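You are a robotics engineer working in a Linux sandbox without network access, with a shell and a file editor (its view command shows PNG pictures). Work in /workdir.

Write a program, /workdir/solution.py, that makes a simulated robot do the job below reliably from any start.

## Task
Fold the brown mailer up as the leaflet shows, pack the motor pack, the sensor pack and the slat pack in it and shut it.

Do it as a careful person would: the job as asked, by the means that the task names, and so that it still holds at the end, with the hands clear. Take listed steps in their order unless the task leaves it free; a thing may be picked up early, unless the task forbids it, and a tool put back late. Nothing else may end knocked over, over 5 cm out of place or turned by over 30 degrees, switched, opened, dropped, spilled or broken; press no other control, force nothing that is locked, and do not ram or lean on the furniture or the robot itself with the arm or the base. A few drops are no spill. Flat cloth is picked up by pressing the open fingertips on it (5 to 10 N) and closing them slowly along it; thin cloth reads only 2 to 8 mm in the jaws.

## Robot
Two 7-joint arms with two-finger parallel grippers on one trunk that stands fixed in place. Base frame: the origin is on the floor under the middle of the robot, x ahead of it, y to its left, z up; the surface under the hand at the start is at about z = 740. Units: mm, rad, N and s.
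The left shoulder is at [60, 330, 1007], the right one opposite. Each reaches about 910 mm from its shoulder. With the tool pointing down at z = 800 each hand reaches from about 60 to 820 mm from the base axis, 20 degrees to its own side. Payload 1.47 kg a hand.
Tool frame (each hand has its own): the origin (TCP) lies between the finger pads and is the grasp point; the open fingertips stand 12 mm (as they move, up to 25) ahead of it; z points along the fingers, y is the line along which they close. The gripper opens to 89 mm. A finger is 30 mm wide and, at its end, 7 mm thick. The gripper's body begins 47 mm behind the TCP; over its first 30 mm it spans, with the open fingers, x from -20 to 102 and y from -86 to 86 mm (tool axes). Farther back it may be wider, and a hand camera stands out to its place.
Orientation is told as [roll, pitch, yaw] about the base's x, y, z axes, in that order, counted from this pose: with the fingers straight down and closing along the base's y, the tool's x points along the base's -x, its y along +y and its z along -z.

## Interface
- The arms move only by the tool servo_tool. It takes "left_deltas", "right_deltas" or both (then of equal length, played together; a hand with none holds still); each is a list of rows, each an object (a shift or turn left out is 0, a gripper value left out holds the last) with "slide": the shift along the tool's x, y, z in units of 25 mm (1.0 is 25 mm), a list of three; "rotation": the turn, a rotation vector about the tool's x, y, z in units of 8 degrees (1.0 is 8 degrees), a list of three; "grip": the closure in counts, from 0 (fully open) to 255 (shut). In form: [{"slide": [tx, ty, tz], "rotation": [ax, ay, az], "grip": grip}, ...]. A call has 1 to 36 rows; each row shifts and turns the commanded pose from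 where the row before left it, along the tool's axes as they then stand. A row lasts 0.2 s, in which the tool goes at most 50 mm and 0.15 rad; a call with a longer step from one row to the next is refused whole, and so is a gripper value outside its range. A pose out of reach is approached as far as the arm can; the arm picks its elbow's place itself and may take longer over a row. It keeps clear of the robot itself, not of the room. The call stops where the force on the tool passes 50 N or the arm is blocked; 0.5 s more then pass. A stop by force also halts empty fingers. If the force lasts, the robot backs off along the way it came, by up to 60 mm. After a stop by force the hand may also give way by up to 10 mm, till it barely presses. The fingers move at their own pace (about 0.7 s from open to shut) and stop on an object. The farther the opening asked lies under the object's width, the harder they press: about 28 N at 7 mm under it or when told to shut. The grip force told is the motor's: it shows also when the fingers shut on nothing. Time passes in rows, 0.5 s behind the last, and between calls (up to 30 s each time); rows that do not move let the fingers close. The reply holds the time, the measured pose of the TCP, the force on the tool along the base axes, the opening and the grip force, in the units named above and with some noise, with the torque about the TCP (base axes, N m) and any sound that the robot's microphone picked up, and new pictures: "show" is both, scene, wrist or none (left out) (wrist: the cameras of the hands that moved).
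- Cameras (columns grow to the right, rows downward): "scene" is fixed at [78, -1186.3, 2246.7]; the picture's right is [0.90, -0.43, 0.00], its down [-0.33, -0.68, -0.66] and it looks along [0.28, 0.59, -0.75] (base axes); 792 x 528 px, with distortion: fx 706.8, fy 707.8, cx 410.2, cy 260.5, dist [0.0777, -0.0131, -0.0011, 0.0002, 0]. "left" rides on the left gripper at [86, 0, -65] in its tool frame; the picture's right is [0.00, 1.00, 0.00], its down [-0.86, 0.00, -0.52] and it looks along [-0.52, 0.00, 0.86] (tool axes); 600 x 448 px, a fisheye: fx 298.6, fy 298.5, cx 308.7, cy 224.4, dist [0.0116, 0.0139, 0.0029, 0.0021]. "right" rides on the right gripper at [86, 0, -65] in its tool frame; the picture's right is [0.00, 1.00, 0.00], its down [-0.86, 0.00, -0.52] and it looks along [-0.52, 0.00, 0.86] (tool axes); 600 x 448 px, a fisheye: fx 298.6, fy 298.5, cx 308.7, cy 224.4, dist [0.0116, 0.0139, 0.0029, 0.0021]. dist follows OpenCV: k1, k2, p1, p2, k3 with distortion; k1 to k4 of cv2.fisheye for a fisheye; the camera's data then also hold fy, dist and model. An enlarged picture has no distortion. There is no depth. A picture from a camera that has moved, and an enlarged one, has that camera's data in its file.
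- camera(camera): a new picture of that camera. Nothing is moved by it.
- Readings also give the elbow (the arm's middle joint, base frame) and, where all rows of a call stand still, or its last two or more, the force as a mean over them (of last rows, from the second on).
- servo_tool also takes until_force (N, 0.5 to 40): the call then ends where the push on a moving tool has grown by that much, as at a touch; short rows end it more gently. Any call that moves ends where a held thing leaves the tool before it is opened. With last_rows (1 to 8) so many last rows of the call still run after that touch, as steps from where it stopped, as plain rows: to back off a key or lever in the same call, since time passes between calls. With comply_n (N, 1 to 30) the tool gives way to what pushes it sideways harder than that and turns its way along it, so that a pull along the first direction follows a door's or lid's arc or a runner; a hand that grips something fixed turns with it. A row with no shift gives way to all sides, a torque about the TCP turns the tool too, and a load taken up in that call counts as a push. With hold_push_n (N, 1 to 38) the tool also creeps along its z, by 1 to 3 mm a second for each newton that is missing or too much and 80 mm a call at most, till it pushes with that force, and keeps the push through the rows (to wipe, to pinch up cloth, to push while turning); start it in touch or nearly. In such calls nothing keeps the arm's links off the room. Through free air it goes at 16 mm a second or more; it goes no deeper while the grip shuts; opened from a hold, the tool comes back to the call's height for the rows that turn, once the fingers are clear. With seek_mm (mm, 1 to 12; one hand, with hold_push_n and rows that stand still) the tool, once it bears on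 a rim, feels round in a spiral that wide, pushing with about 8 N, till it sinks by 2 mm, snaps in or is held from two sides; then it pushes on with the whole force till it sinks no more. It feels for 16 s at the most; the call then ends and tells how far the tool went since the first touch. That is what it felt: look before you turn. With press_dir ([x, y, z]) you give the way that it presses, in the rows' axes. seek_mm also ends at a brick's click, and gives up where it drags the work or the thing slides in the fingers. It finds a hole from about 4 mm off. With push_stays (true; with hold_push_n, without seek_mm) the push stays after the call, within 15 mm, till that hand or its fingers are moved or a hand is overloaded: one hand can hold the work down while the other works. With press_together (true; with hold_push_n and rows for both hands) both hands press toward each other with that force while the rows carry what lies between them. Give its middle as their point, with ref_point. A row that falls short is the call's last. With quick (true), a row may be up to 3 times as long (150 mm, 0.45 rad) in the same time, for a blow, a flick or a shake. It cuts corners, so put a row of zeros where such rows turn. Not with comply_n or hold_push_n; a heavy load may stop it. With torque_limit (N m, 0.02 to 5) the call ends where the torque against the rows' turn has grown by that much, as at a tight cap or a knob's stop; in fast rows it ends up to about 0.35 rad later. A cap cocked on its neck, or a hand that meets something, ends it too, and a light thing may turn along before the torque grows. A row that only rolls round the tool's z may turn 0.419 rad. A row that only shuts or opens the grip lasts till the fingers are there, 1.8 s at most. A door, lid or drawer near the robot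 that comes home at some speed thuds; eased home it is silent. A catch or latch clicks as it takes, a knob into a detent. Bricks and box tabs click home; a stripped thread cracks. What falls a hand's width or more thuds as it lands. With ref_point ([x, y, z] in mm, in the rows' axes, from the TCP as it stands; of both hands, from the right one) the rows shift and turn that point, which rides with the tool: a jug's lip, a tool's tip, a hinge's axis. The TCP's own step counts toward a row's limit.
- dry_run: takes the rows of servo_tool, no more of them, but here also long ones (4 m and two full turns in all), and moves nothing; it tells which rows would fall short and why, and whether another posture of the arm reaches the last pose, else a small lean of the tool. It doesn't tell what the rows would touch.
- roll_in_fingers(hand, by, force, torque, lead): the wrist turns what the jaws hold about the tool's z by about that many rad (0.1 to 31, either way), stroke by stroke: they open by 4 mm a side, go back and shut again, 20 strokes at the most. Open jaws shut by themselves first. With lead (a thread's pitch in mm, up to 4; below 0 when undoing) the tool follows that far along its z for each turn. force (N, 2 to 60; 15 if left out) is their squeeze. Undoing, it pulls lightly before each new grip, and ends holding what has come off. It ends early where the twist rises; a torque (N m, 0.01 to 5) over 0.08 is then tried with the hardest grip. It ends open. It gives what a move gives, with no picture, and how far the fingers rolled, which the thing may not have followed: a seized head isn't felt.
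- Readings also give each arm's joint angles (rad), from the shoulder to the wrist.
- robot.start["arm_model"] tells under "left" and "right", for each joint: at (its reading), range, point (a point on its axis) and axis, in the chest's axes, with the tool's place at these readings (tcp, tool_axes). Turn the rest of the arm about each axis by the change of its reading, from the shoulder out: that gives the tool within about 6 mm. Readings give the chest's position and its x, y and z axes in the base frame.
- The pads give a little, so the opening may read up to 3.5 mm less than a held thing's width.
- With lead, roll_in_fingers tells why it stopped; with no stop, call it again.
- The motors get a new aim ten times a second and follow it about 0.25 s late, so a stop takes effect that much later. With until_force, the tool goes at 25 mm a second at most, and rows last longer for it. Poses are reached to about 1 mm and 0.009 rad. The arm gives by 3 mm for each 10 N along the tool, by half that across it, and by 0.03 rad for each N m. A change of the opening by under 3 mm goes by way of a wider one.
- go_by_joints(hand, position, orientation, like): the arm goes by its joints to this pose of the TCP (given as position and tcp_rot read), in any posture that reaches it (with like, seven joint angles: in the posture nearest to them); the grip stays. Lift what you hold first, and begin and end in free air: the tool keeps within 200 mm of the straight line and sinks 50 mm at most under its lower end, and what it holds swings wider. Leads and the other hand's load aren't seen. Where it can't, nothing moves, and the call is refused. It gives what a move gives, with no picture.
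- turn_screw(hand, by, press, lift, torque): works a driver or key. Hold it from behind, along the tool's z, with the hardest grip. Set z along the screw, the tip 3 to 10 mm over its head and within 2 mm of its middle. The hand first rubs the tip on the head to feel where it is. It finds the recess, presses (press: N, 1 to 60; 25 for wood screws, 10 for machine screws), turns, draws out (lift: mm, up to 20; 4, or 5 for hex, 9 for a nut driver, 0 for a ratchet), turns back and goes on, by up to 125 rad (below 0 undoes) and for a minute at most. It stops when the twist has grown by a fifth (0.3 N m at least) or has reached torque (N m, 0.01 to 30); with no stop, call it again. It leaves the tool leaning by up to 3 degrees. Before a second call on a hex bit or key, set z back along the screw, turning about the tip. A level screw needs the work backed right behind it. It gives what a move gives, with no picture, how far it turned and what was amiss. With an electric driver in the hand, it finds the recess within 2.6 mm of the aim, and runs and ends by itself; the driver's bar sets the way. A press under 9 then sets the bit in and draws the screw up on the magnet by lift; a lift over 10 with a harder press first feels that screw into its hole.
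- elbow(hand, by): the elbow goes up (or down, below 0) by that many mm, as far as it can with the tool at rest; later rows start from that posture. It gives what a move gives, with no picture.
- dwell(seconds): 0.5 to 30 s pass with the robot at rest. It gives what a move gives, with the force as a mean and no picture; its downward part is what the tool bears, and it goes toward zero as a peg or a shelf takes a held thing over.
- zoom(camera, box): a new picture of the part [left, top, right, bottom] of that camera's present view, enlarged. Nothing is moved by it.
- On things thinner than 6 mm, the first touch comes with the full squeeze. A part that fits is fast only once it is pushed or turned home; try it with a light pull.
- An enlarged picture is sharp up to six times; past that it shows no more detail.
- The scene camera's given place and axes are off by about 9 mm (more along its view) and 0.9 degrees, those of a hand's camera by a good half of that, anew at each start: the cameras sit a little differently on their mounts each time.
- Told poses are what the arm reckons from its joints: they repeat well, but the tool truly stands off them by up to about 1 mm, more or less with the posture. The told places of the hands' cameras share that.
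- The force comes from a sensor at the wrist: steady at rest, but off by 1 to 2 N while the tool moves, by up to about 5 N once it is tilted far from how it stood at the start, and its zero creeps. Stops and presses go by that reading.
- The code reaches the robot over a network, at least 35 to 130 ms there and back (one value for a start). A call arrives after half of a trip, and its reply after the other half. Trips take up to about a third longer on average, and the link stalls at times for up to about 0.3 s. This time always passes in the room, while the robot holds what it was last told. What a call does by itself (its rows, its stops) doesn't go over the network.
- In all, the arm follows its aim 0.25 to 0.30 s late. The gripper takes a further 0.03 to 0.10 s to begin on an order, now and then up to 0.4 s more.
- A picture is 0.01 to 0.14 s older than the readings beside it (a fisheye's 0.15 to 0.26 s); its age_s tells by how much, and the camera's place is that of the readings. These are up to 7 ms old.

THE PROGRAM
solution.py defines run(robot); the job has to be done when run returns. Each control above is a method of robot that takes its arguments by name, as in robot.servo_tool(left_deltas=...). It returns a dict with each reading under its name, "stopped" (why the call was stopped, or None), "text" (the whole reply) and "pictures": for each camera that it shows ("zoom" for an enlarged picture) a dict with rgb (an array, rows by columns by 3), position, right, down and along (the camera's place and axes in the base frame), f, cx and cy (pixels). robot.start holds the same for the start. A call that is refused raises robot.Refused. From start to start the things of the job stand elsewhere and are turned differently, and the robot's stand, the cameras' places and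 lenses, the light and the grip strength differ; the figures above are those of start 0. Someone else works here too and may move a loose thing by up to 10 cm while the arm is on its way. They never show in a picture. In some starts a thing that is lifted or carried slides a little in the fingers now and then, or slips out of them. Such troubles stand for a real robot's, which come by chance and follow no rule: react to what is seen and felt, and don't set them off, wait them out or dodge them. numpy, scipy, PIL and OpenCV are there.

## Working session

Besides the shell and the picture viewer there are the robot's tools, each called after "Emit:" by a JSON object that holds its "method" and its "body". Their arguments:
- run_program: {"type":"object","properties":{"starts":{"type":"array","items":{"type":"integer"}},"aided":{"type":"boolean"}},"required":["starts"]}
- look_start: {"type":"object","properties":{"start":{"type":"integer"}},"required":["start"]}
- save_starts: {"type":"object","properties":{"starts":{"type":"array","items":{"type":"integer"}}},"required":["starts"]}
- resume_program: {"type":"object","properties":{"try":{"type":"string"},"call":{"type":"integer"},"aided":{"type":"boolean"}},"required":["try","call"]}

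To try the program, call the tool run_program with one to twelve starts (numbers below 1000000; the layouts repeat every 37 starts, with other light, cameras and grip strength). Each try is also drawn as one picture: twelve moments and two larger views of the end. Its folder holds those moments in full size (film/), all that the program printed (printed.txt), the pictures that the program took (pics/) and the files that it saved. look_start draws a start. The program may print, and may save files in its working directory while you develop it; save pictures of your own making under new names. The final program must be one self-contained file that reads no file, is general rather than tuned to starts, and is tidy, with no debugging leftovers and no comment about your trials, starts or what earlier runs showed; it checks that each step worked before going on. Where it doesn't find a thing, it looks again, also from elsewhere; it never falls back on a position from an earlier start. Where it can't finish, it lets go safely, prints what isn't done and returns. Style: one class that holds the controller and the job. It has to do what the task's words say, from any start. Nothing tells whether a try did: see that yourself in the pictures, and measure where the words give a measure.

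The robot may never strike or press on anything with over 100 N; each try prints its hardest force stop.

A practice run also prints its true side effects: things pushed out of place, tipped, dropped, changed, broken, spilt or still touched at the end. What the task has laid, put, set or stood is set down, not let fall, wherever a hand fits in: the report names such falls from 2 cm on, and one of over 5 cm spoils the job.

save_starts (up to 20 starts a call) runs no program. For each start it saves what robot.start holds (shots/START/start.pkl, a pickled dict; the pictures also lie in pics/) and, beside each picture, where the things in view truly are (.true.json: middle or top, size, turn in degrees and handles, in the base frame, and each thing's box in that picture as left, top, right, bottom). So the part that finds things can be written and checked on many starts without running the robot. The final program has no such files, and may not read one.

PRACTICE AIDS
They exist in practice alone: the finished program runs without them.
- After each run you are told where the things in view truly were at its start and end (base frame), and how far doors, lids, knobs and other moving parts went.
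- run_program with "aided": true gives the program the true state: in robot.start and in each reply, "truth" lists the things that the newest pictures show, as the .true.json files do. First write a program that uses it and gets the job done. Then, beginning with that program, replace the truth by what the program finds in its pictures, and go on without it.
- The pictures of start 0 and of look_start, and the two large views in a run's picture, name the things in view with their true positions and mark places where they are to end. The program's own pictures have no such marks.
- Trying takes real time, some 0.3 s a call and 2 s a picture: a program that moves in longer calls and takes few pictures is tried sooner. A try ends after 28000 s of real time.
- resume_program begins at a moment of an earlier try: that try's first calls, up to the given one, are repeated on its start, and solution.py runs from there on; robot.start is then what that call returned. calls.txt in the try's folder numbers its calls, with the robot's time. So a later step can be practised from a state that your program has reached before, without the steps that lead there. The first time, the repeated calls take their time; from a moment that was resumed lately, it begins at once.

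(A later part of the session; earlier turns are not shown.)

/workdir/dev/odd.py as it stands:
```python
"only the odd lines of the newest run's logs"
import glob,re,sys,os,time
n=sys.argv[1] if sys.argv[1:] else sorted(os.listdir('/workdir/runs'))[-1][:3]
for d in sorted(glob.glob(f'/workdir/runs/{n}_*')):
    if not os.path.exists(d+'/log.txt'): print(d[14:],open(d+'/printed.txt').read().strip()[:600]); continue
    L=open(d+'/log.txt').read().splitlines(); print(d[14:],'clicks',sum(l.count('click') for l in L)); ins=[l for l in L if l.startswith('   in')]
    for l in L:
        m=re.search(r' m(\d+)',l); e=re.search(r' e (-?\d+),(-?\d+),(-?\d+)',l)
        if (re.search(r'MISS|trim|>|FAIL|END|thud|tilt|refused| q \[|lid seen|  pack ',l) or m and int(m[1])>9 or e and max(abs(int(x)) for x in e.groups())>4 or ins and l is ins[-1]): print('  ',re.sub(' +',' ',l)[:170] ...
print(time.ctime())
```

```bash
cd /workdir && python3 dev/odd.py 067 | cut -c1-170 | head -110
```

```text
067_start408 clicks 4
    in -45,46,2 match 38,50,41 |-45,6,13,-1 |45,4,13,1 |1,4,16,0
    crease_flap l #402 e 0,-6,13 F 4,-4,20 q [ 0.8 -0.1 0.7]
    lid seen 92
   END 935.9 
067_start410 clicks 4
    in -44,46,2 match 41,39,43 |-45,3,13,0 |46,0,13,0 |1,5,16,0
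    crease_flap l #394 e 0,-6,14 F 3,-4,20 q [0.3 0.4 0.7]
    lid seen 94
   END 920.2 
067_start413 clicks 4
    in -44,47,3 match 33,43,34 |-43,5,13,0 |48,5,13,1 |4,6,16,0
    lid seen 93
   END 1039.8 
067_start414 clicks 4
    in -45,46,2 match 32,46,36 |-47,3,13,0 |44,3,13,0 |0,5,16,0
    lid seen 93
   END 916.9 
067_start416 clicks 2
    in -44,46,2 match 33,43,39 |-43,5,13,-1 |48,0,13,0 |4,4,16,0
    lid seen 93
   END 976.3 
067_start420 clicks 2
    > Drawing back: the jaws did not close on the sensor pack.
    in -44,46,2 match 33,44,37 |-43,5,13,0 |48,3,13,0 |3,7,16,0
    lid seen 94
   END 989.0 fw=84 lfe=89
067_start422 clicks 4
    in -43,48,3 match 35,49,39 |-43,7,13,-1 |49,6,13,0 |3,5,16,0
    crease_flap l #403 e 0,-5,14 F 3,-5,20 q [0.5 0.2 0.8]
    lid seen 94
   END 964.0 
067_start429 clicks 4
    pack sensor pack 130 0.215 0,4,0 382,-79,750 0
    in -44,49,3 match 36,51,37 |-44,2,13,-1 |47,1,13,0 |2,4,16,0
    crease_flap l #396 e 0,-5,15 F 5,-3,21 q [0.6 0.3 0.9]
    lid seen 93
   END 935.0 
067_start431 clicks 4
    in -42,48,4 match 32,45,44 |-44,7,13,-1 |47,7,13,-1 |3,5,16,-1
    lid seen 93
   END 929.7 
067_start432 clicks 0
    > Drawing back: the jaws did not close on the slat pack.
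    > Drawing back: the fingers did not get round the slat pack.
    > Drawing back: the fingers did not get round the slat pack.
    > Drawing back: the fingers did not get round the slat pack.
    > Drawing back: the fingers did not get round the slat pack.
    > Drawing back: the fingers did not get round the slat pack.
    > Drawing back: the fingers did not get round the slat pack.
    > Drawing back: the fingers did not get round the slat pack.
    > Drawing back: the fingers did not get round the slat pack.
   FAIL park_packs() 197.7 RuntimeError('the packs could not be moved out of the way') ['park_packs:1151']
067_start438 clicks 0
   rfe #122 m4,4,4,4,4,4,4,4 538,-159,90 tilt3 e -2,-2,0 bw=69 fw=85 rbe=40 | bw:64 l:3 rfe:92 rbe:88
    take_ears l #126 e 9,-15,72 F 1,1,0 q [0.6 0.1 0.7] left hand out of reach, approached as far as the arm can: row 19 (row 19: the arm is stretched; short by 12.0 mm a
    > Drawing back: a move ended early (out of reach).
    back_off l #127 e -1,36,-80 F 0,0,0 q [0.6 0.1 0.7] left hand out of reach, approached as far as the arm can: row 1 (row 1: the arm is stretched; short by 13.0 mm and
    > Drawing back: the left hand did not get hold of the card.
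    back_off l #159 e 2,11,-20 F 0,0,0 q [0.5 0.1 0.6] left hand out of reach, approached as far as the arm can: row 5 (row 5: the arm is stretched; short by 9.0 mm and 0
    > Drawing back: the left hand did not get hold of the card.
    back_off l #191 e 0,14,-28 F 1,0,0 q [0.5 0.2 0.6] left hand out of reach, approached as far as the arm can: row 5 (row 5: the arm is stretched; short by 16.0 mm and 
    > Drawing back: the left hand did not get hold of the card.
    back_off l #223 e 0,15,-26 F 1,0,0 q [0.5 0.3 0.6] left hand out of reach, approached as far as the arm can: row 5 (row 5: the arm is stretched; short by 16.0 mm and 
   FAIL turn_ears_in() 475.4 RuntimeError('the back wall does not stay upright') ['turn_ears_in:964', 'hold_walls_upright:959']
067_start439 clicks 4
    in -43,49,3 match 34,46,29 |-44,5,13,0 |48,8,13,0 |3,6,16,0
    crease_flap l #394 e 1,-5,14 F 3,-3,20 q [0.5 0.2 0.8]
    lid seen 93
   END 973.6 
Thu Dec 24 03:30:23 2026
```

```bash
cd /workdir; ls runs | tail -20; wc -l dev/main.py
```

```text
060_start405
060_start406
061_start399
062_start399
063_start399
064_start399
065_start399
066_start399
067_start408
067_start410
067_start413
067_start414
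067_start416
067_start420
067_start422
067_start429
067_start431
067_start432
067_start438
067_start439
1366 dev/main.py
```

```bash
cd /workdir; sed -n 1,480p dev/main.py
```

```text
"""Folds the brown mailer, packs the three packs in it and shuts it.

The mailer's frame has its origin on the table under the middle of the mailer's
floor, x towards its right wall, y towards its lid and z up. Lengths are in mm,
angles in degrees unless a name says otherwise.
"""
from collections import namedtuple
from contextlib import contextmanager, suppress
from functools import partial
from itertools import takewhile

import cv2
import numpy as np
from scipy.ndimage import binary_fill_holes, map_coordinates
from scipy.optimize import least_squares
from scipy.spatial.transform import Rotation

Pose = namedtuple("Pose", "p R opening")
View = namedtuple("View", "hand picture clear card telling")
Panel = namedtuple("Panel", "parent hinge axis outline")
Pack = namedtuple("Pack", "size grip_height ink hues")
X, Y, Z = np.eye(3)
BOTH = ("left", "right")
# The hand that works on each side of the mailer once its lid is towards the robot.
HANDS = {1: "left", -1: "right"}
TOOL_DOWN = np.diag([-1.0, 1.0, -1.0])
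TABLE = 740.0
OPEN = 88.8
HALF_CARD = 1.4
HALF_FINGER = 15.5
SCOOP = (-15.0, -40.0, 84.5)
PIVOT = np.array([0.0, 45.0, 0.0])
# Inside corners of the blank's outline, right then left: the corner and the outward normals of its two edges.
NOOKS = [((x * side, y), (side, 0), (across * side, along)) for side in (1, -1)
         for x, y, across, along in ((135, -55.5, 0, -1), (135, 55.5, 0, 1), (72.5, 214.4, 0.324, 0.946))]
# Pairs of those corners between which two fingertips hold the blank.
CAGES = [(0, 4), (0, 5), (3, 1), (3, 2), (4, 0), (5, 0), (1, 3), (2, 3)]
# A pack's ink is how much red, green and blue its print takes out of its label's white.
PACKS = {"sensor pack": Pack((36, 66, 20), 10.5, (0.50, 0.13, 0.58), (85, 140)),
         "slat pack": Pack((32, 56, 20), 10.5, (-0.05, 0.30, 0.62), (10, 27)),
         "motor pack": Pack((42, 72, 26), 18.7, (0.60, 0.42, 0.08), (210, 240))}
PACK_LEAN = 11.0
# Where the packs wait, from the grey table's near left corner.
PARKING = {"motor pack": (80, -50), "sensor pack": (40, 55), "slat pack": (40, 145)}
# Behind and left of these points, from the same corner, lie the folded shirts and the other table's work.
TAKEN = [(165, -255), (125, 25)]
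BASKET = -765.0
# Boxes round a hand in its tool frame, without the fingers: links, body and wrist, camera.
HAND_BOXES = [((-15, -86, -75), (15, 86, -35)), ((-45, -55, -290), (45, 55, -47)), ((38, -18, -128), (114, 18, -64))]


def vec(*values):
    return np.array(values, float)


def unit(v):
    return np.asarray(v, float) / (np.linalg.norm(v) + 1e-12)


def sin(angle):
    return np.sin(np.radians(angle))


def cos(angle):
    return np.cos(np.radians(angle))


def heading(v):
    return np.degrees(np.arctan2(v[1], v[0]))


def wrap(angle, period=360.0):
    return (angle + period / 2) % period - period / 2


def turn(rotvec):
    """Rotation matrix of a rotation vector given in degrees."""
    return cv2.Rodrigues(np.radians(np.asarray(rotvec, float)))[0]


def turn_of(R):
    return np.degrees(Rotation.from_matrix(R).as_rotvec())


def apart(a, b):
    """How far two poses are apart, a degree counted as a millimetre."""
    return np.linalg.norm(a.p - b.p) + np.linalg.norm(turn_of(a.R.T @ b.R))


def tip_ahead(opening):
    """How far the fingertips stand ahead of the TCP at this opening."""
    return np.sqrt(54.7 ** 2 - (opening / 2 - 9.4) ** 2) - 29.5


def blend(keys, step):
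    """Rows of numbers between the key rows, about `step` apart in the first column."""
    keys = np.array(keys, float)
    rows = [keys[0]]
    for a, b in zip(keys, keys[1:]):
        count = max(1, int(np.ceil(abs(b[0] - a[0]) / step)))
        rows += list(np.linspace(a, b, count + 1)[1:])
    return rows


def make_panels():
    """The blank's panels, parents first; those of the left and right side are named (name, -1) and (name, 1)."""
    middle = {
        "floor": (None, 0, [(88.3, -54), (88.3, 54)]),
        "front wall": ("floor", -54, [(85.8, -54), (85.8, -114.5), (10.5, -114.5), (7.4, -107), (1, -104)]),
        "back wall": ("floor", 54, [(85.8, 54), (85.8, 115.2)]),
        "lid": ("back wall", 115.2, [(78, 115.2), (78, 213), (72.5, 219.4)]),
        "flap": ("lid", 219.4, [(72.5, 219.4), (72.5, 258), (67, 269.5), (56, 275)])}
    ear = [(85, 56.5), (135, 56.5), (135, 97), (111, 111), (85, 112)]
    sided = {
        "front ear": ("front wall", 85, [(x, -y) for x, y in ear]),
        "back ear": ("back wall", 85, ear),
        "wing": ("lid", 77.2, [(77, 117), (92, 121), (104, 128), (118, 143), (129, 162), (129, 195), (77, 212.5)]),
        "outer wall": ("floor", 88.3, [(88.3, -55.5), (149.3, -55.5), (149.3, 55.5), (88.3, 55.5)]),
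        "wall top": ("outer wall", 149.3, [(149.3, -51.5), (156, -51.5), (156, 51.5), (149.3, 51.5)]),
        "inner wall": ("wall top", 156, [(156, -51.5), (216.5, -48.5), (216.5, 48.5), (156, 51.5)])}

    def both_faces(corners):
        line = np.vstack([np.linspace(a, b, int(np.hypot(*np.subtract(b, a)) / 7) + 1, endpoint=False)
                          for a, b in zip(corners, corners[1:] + corners[:1])])
        return np.array([np.c_[line, np.full(len(line), z)] for z in (0, 2 * HALF_CARD)])

    panels = {name: Panel(parent, vec(0, y, HALF_CARD), np.sign(y) * X,
                          both_faces(half + [(-a, b) for a, b in half[::-1]]))
              for name, (parent, y, half) in middle.items()}
    for side in (-1, 1):
        for name, (parent, x, corners) in sided.items():
            panels[name, side] = Panel(parent if parent in middle else (parent, side), vec(side * x, 0, HALF_CARD),
                                       -side * Y, both_faces(corners) * (side, 1, 1))
    return panels


PANELS = make_panels()


def mailer_outlines(station, folds):
    """The outlines of both faces of all panels in the base frame; a station is x, y and yaw."""
    frames, outlines = {None: (turn(Z * station[2]), vec(station[0], station[1], TABLE))}, []
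    for name, panel in PANELS.items():
        R, p = frames[panel.parent]
        bent = R @ turn(panel.axis * folds.get(name, 0.0))
        frames[name] = bent, p + (R - bent) @ panel.hinge
        outlines += list(panel.outline @ bent.T + frames[name][1])
    return outlines


def project(picture, mount, points):
    """Pixels of a hand camera for these points; `mount` is the shift and turn by which the camera sits off."""
    axes = np.array([picture["right"], picture["down"], picture["along"]]).T
    q = ((points - picture["position"]) @ axes - mount[:3]) @ turn(mount[3:])
    radius = np.hypot(q[..., 0], q[..., 1]) + 1e-9
    angle = np.arctan2(radius, q[..., 2])
    scale = angle * np.polyval([*picture["dist"][::-1], 1], np.minimum(angle, 1.4) ** 2) / radius
    return q[..., :2] * scale[..., None] * (picture["f"], picture["fy"]) + (picture["cx"], picture["cy"])


def card_mask(rgb, clear):
    """The largest patch of brown card in a picture."""
    smooth = cv2.GaussianBlur(rgb.astype(np.float32), (0, 0), 1.0) + 4
    warm, red = np.log(smooth[..., 0] / smooth[..., 2]), np.log(smooth[..., 0] / smooth[..., 1])
    lit = clear & (smooth[..., 0] > 25)
    grey = lit & (np.abs(warm + 0.05) < 0.25)
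    warm, red = warm - np.median(warm[grey]), red - np.median(red[grey])
    brown = lit & (warm > 0.2) & (red > 0.12 * warm) & (red < 0.62 * warm)
    if not brown.any():
        return brown
    card = (brown & (warm > 0.5 * np.median(warm[brown]))).astype(np.uint8)
    card = cv2.morphologyEx(cv2.medianBlur(card, 3), cv2.MORPH_CLOSE, np.ones((5, 5), np.uint8))
    _, labels, stats, _ = cv2.connectedComponentsWithStats(card)
    areas = np.r_[0, stats[1:, cv2.CC_STAT_AREA]]
    return (areas > 0.15 * areas.max())[labels]


def telling_mask(rgb, clear, card):
    """The pixels that show either card or surely no mailer: not its shaded inside, nor what lies in it."""
    hull = np.zeros(card.shape, np.uint8)
    if card.any():
        cv2.fillConvexPoly(hull, cv2.convexHull(cv2.findNonZero(np.uint8(card))), 1)
    unknown = (hull > 0) & (~clear | (cv2.blur(rgb, (3, 3)).max(axis=2) < 32))
    return clear & (card | ~binary_fill_holes(card | unknown))


def pack_match(image, step, name, shade):
    """How well the top of this pack, lengthwise down the image, matches round each pixel of a view from above.

    One end of the pack may get this much less light than its label.
    """
    (width, length, _), _, ink, _ = PACKS[name]

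    def colour(x, y, *size, source=image):
        mean = cv2.blur(source, [int(extent / step) | 1 for extent in size])
        return np.roll(mean, (-round(y / step), -round(x / step)), (0, 1))

    def step_between(a, b):
        return np.linalg.norm((a - b) / label, axis=2)

    label = np.maximum(colour(0, 0, 0.86 * width, 0.42 * length), 30)
    weakest, strongest = [[colour(side * 0.2 * width, 0, 0.4 * width, 0.36 * length, source=channel) for side in (-1, 1)]
                          for channel in (image.min(axis=2), image.max(axis=2))]
    whiteness = np.minimum(*weakest) / np.maximum(np.maximum(*strongest), 40)
    inks, edges, tests = [], [], [2.5 * (whiteness - 0.53)]
    for end in (-1, 1):
        y, size = 0.37 * end * length, 0.22 * length
        printed = colour(0, y, 0.9 * width, size)
        light = np.clip((printed / label).max(axis=2, keepdims=True) / (1 - min(ink)), 1 - shade, 1)
        taken = 1 - printed / label / light
        amount = taken @ unit(ink)
        beside = [step_between(printed, colour(side * (width / 2 + 4), y, 5, size)) for side in (-1, 1)]
        inks.append(amount - 2 * np.linalg.norm(taken - amount[..., None] * unit(ink), axis=2))
        glare = printed.max(axis=2) > 248
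        tests += [inks[-1] + 0.3 * glare, 1.5 * np.maximum(*beside)]
        edges += [step_between(*[colour(0, end * (length / 2 + d), width, 3) for d in (-2, 2)]),
                  step_between(*[colour(end * (width / 2 + d), 0, 3, length) for d in (-2, 2)])]
    seen = cv2.erode(np.uint8(image[..., 0] + image[..., 2] > 0), np.ones((int(length / step), int(width / step) + 6), np.uint8))
    return seen * np.min(tests + [np.maximum(*inks)], axis=0) * np.mean(np.sqrt(edges), axis=0) ** 2


def plain_match(image, step, name):
    """The same for a pack that has tumbled over and shows only its colour."""
    (_, length, height), _, _, (low, high) = PACKS[name]
    hue, saturation, value = cv2.split(cv2.cvtColor(cv2.blur(image, (3, 3)), cv2.COLOR_RGB2HSV))
    coloured = np.float32((hue > low) & (hue < high) & (saturation > 0.5) & (saturation * value > 24))
    return 0.11 * cv2.GaussianBlur(coloured, (0, 0), 0.4 * height / step, sigmaY=0.35 * length / step)


class MailerJob:
    def __init__(self, robot):
        self.robot = robot
        self.reply = robot.start
        self.shoulder = {"left": vec(60, 330, 1007), "right": vec(60, -330, 1007)}
        self.aim = {hand: self.measured(hand) for hand in BOTH}
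        self.room = None
        self.folds = {}
        self.springy = {"back wall", "lid"}
        self.mount = {hand: np.zeros(6) for hand in BOTH}
        self.station = vec(560, -200, 0)
        self.views = []
        self.tumbled = set()
        self.clicks = 0

    @property
    def origin(self):
        return vec(*self.station[:2], TABLE)

    @property
    def yaw(self):
        return self.station[2]

    # ---- readings and motion ----

    def call(self, control, **arguments):
        """Calls one of the robot's controls, keeps its readings and counts the clicks that it heard."""
        self.reply = {**self.reply, **getattr(self.robot, control)(**arguments)}
        self.clicks += sum(line.count("click") for line in self.reply["text"].splitlines() if line.startswith("heard"))
        return self.reply

    def measured(self, hand):
        R = Rotation.from_euler("xyz", self.reply[hand + "_tcp_rot"]).as_matrix() @ TOOL_DOWN
        return Pose(vec(*self.reply[hand + "_position"]), R, self.reply[hand + "_opening"])

    def pinches(self, hand, layers=None):
        """Whether this hand's jaws are shut on card, or on so many layers of it."""
        opening = self.measured(hand).opening
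        return self.aim[hand].opening == 0 and (abs(opening - 3 * layers) < 1 + layers if layers else opening > 1.5)

    def resync(self, hand):
        self.aim[hand] = self.measured(hand)._replace(opening=self.aim[hand].opening)

    def send(self, paths, **options):
        """One servo call: each hand goes through its poses, one pose a row."""
        rows = {}
        for hand, path in paths.items():
            rows[hand + "_deltas"] = [
                {"slide": (a.R.T @ (b.p - a.p) / 25).tolist(),
                 "rotation": (turn_of(a.R.T @ b.R) / 8).tolist(),
                 "grip": int(np.clip(round(255 * (1 - b.opening / OPEN)), 0, 255))}
                for a, b in zip([self.aim[hand]] + path, path)]
            self.aim[hand] = path[-1]
        self.call("servo_tool", **rows, **options)
        trouble = self.reply["stopped"] or ("out of reach" in self.reply["text"] and "out of reach")
        if trouble or options:
            for hand in paths:
                self.resync(hand)
        return trouble

    def wrist_angles(self, hand, pose):
        """The tool's lean (a rotation vector) and the heading of its camera.

        The heading is counted so that it never passes the arm's own shoulder,
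        where the last joint has its stop.
        """
        axis = np.cross(-Z, pose.R[:, 2])
        lean = unit(axis) * np.degrees(np.arctan2(np.linalg.norm(axis), -pose.R[2, 2]))
        outward = heading(pose.p - 200 * pose.R[:, 2] - self.shoulder[hand])
        return np.r_[lean, outward + wrap(heading(turn(-lean) @ pose.R[:, 0]) - outward)]

    def steps(self, hand, poses, speed, free=False):
        """Rows from the present aim through the poses; `free` unwinds the wrist on the way."""
        rows = []
        for a, b in zip([self.aim[hand], *poses], poses):
            start, end = self.wrist_angles(hand, a), self.wrist_angles(hand, b)
            if not free:
                end[3] = start[3] + wrap(end[3] - start[3])
            swing = np.linalg.norm(end[:3] - start[:3]) + abs(end[3] - start[3])
            count = int(np.ceil(max(np.linalg.norm(b.p - a.p) / (0.2 * speed), swing / 8.3, 1)))
            for t in np.arange(1, count + 1) / count:
                w = start + t * (end - start)
                R = turn(w[:3]) @ turn(Z * (w[3] + 180)) @ TOOL_DOWN
                rows.append(Pose(a.p + t * (b.p - a.p), R, a.opening + t * (b.opening - a.opening)))
        return rows

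    def play(self, rows):
        """Sends the rows of one hand or both; a stop that only tells of a moving hand's lost touch is passed over."""
        holders = [hand for hand in BOTH if hand not in rows and self.pinches(hand)]
        while count := max(map(len, rows.values())):
            rows = {hand: path + path[-1:] * (count - len(path)) for hand, path in rows.items()}
            trouble, done = self.send({hand: path[:36] for hand, path in rows.items()}), 36
            if not all(map(self.pinches, holders)):
                raise RuntimeError("the mailer slipped out of the jaws")
            if trouble and "left the tool" not in trouble:
                raise RuntimeError(f"a move ended early ({trouble})")
            if trouble:
                gaps = [[apart(row, self.aim[hand]) for row in path[:36]] for hand, path in rows.items()]
                done = min(np.argmin(np.sum(gaps, axis=0)) + 1, count - 1)
            rows = {hand: self.steps(hand, path[done:], 240.0) for hand, path in rows.items()}

    def move(self, hand, *poses, speed=120.0):
        self.play({hand: self.steps(hand, poses, speed)})

    def together(self, poses):
        """These hands go through their poses at once, in free air."""
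        self.play({hand: self.steps(hand, path, 230.0, free=True) for hand, path in poses.items()})
        for hand in poses:
            self.resync(hand)

    def fly(self, hand, *poses):
        self.together({hand: poses})

    def straighten(self, hand, pose):
        """Takes the hand to this pose by its joints, with the elbow over the line from shoulder to hand."""
        side = 1 if hand == "left" else -1
        outward = heading(pose.p - self.shoulder[hand])
        like = np.radians([-side * outward, 15, 0, 90, 0, 80, side * wrap(heading(pose.R[:, 0]) - outward)])
        with suppress(self.robot.Refused):
            self.call("go_by_joints", hand=hand, position=pose.p.tolist(), like=like.tolist(),
                      orientation=Rotation.from_matrix(pose.R @ TOOL_DOWN).as_euler("xyz").tolist())
            self.resync(hand)

    def above(self, pose, height):
        """The same pose with the TCP at this height over the table."""
        return pose._replace(p=vec(pose.p[0], pose.p[1], TABLE + height))

    def shifted(self, pose, shift):
        """The same pose shifted along the mailer's axes."""
        return pose._replace(p=pose.p + turn(Z * self.yaw) @ shift)

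    def swung(self, pose, point, rotvec):
        """The same pose turned round a point, about the mailer's axes."""
        R = turn(turn(Z * self.yaw) @ rotvec)
        return pose._replace(p=point + R @ (pose.p - point), R=R @ pose.R)

    def wait(self, seconds):
        self.call("dwell", seconds=seconds)

    def grip(self, hand, opening):
        self.send({hand: [self.aim[hand]._replace(opening=opening)]})
        return self.measured(hand).opening

    def touch(self, hand, shift, newtons=3.0):
        """Goes along the mailer's axes till the hand meets something; tells whether it did."""
        rows = self.steps(hand, [self.shifted(self.aim[hand], shift)], max(10.0, np.linalg.norm(shift) / 7))
        return bool(self.send({hand: rows}, until_force=newtons))

    def press(self, hand, newtons, rows):
        """Presses straight down through the rows and goes on pressing afterwards."""
        self.send({hand: rows}, hold_push_n=newtons, press_dir=(-self.aim[hand].R[2]).tolist(), push_stays=True)

    def back_off(self, hand):
        """Sets down or lets go of what the hand holds and draws it back along its fingers, or else to its own side."""
        with suppress(RuntimeError, self.robot.Refused):
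            self.resync(hand)
            opening = self.measured(hand).opening
            if opening > self.aim[hand].opening + 1:
                if opening > 15:
                    self.touch(hand, -150 * Z)
                self.grip(hand, min(opening + 14, OPEN))
        for shift in (-90 * self.aim[hand].R[:, 2], 0.4 * self.shoulder[hand] * Y + 30 * Z):
            with suppress(RuntimeError, self.robot.Refused):
                return self.move(hand, self.aim[hand]._replace(p=self.aim[hand].p + shift), speed=80.0)

    @contextmanager
    def guarded(self, *hands):
        """Ends a move that has gone wrong by drawing these hands back; the next look tells what is to do."""
        try:
            yield
        except RuntimeError as trouble:
            print(f"Drawing back: {trouble}.")
            for hand in hands:
                self.back_off(hand)

    # ---- seeing ----

    def pixels(self, view, points):
        return project(view.picture, self.mount[view.hand], points)

    def view(self, hand, picture=None):
        """A picture of this hand's camera, with the pixels that no hand hides and those that show card."""
        picture = picture or self.call("camera", camera=hand)["pictures"][hand]
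        clear = np.zeros(picture["rgb"].shape[:2], np.uint8)
        cv2.circle(clear, (int(picture["cx"]), int(picture["cy"])), int(picture["f"]), 1, -1)
        clear = cv2.erode(clear, np.ones((7, 7), np.uint8), borderValue=0)
        lattice = np.array(list(np.ndindex(3, 3, 3))) / 2
        for other in BOTH:
            pose = self.measured(other)
            half, tip = pose.opening / 2, tip_ahead(pose.opening)
            boxes = [box for side in (-1, 1) for box in (((-17, side * (half - 2), -35), (19, side * (half + 16), tip + 3)),
                                                         ((-15, side * half, -50), (17, side * (half + 32), tip - 38)))]
            for low, high in boxes + (HAND_BOXES if other != hand else [((-20, -86, -60), (30, 86, -42))]):
                corners = pose.p + (low + lattice * np.subtract(high, low)) @ pose.R.T
                corners = corners[(corners - picture["position"]) @ picture["along"] > 0]
                if len(corners):
                    hull = cv2.convexHull(project(picture, self.mount[hand], corners).astype(np.int32))
                    cv2.fillConvexPoly(clear, hull, 0)
        card = card_mask(picture["rgb"], clear > 0)
        return View(hand, picture, clear > 0, card, telling_mask(picture["rgb"], clear > 0, card))

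    def silhouette(self, view, outlines):
        shape = np.zeros(view.card.shape, np.uint8)
        pixels = np.round(16 * self.pixels(view, np.vstack(outlines))).astype(np.int32)
        for polygon in np.split(pixels, np.cumsum([len(outline) for outline in outlines[:-1]])):
            cv2.fillPoly(shape, [polygon], 1, shift=4)
        return shape > 0

    def mismatch(self, views, station, folds):
        """The share of the mailer's picture in which model and views disagree."""
        outlines = mailer_outlines(station, {**self.folds, **folds})
        shapes = [self.silhouette(view, outlines) & view.telling for view in views]
        return (sum(np.sum(shape ^ view.card) + 200 for shape, view in zip(shapes, views))
                / sum(np.sum(shape | view.card) + 200 for shape, view in zip(shapes, views)))

    def centred(self, views, station, folds):
        """The station shifted till the middle of the model's silhouette lies on that of the card."""
        for _ in range(3):
            outlines = mailer_outlines(station, {**self.folds, **folds})
            middle, slopes, gaps = np.vstack(outlines).mean(axis=0), [0.01 * np.eye(2)], [np.zeros(2)]
            for view in views:
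                shapes = view.card, self.silhouette(view, outlines) & view.telling
                card, model = [vec(m["m10"], m["m01"], m["m00"] + 1) for m in map(cv2.moments, np.uint8(shapes))]
                weight = min(card[2], model[2]) / 1e4
                slopes.append(weight * (self.pixels(view, middle + np.array([X, Y])) - self.pixels(view, middle)).T)
                gaps.append(weight * (card[:2] / card[2] - model[:2] / model[2]))
            station = station + np.r_[np.linalg.lstsq(np.vstack(slopes), np.hstack(gaps), rcond=None)[0], 0]
        return station

    def fit(self, views, station, folds, calibrate=False):
        """Station and fold angles, or station and camera mounts, for which the model's rim lies on the card's."""
        names, hands = list(folds), list(self.mount) if calibrate else []
        first = values = np.hstack([station, [folds[name] for name in names], *[self.mount[hand] for hand in hands], 0])
        spread = np.hstack([[100] * 3, [2] * len(names), [8, 8, 8, 0.8, 0.8, 0.8] * len(hands), 0.2])
        depths = [sum(sign * np.maximum(cv2.distanceTransform(np.uint8(area), cv2.DIST_L2, 5) - 0.5, 0)
                      for sign, area in ((1, view.card), (-1, ~view.card))) for view in views]

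        def model(values):
            self.mount.update(zip(hands, values[3 + len(names):-1].reshape(-1, 6)))
            return mailer_outlines(values[:3], {**self.folds, **dict(zip(names, values[3:]))})

        def rim(view, outlines):
            inner = cv2.erode(np.uint8(self.silhouette(view, outlines)), np.ones((3, 3), np.uint8))
            usable = cv2.erode(np.uint8(view.telling), np.ones((7, 7), np.uint8)) > inner
            return map_coordinates(np.uint8(usable), self.pixels(view, np.vstack(outlines)).T[::-1], order=0) > 0

        def errors(values):
            points = np.vstack(model(values))
            return np.hstack([map_coordinates(depth, self.pixels(view, points[chosen]).T[::-1], float, 1, "nearest")
                              - values[-1] for view, depth, chosen in zip(views, depths, rims)] + [(values - first) / spread])
```

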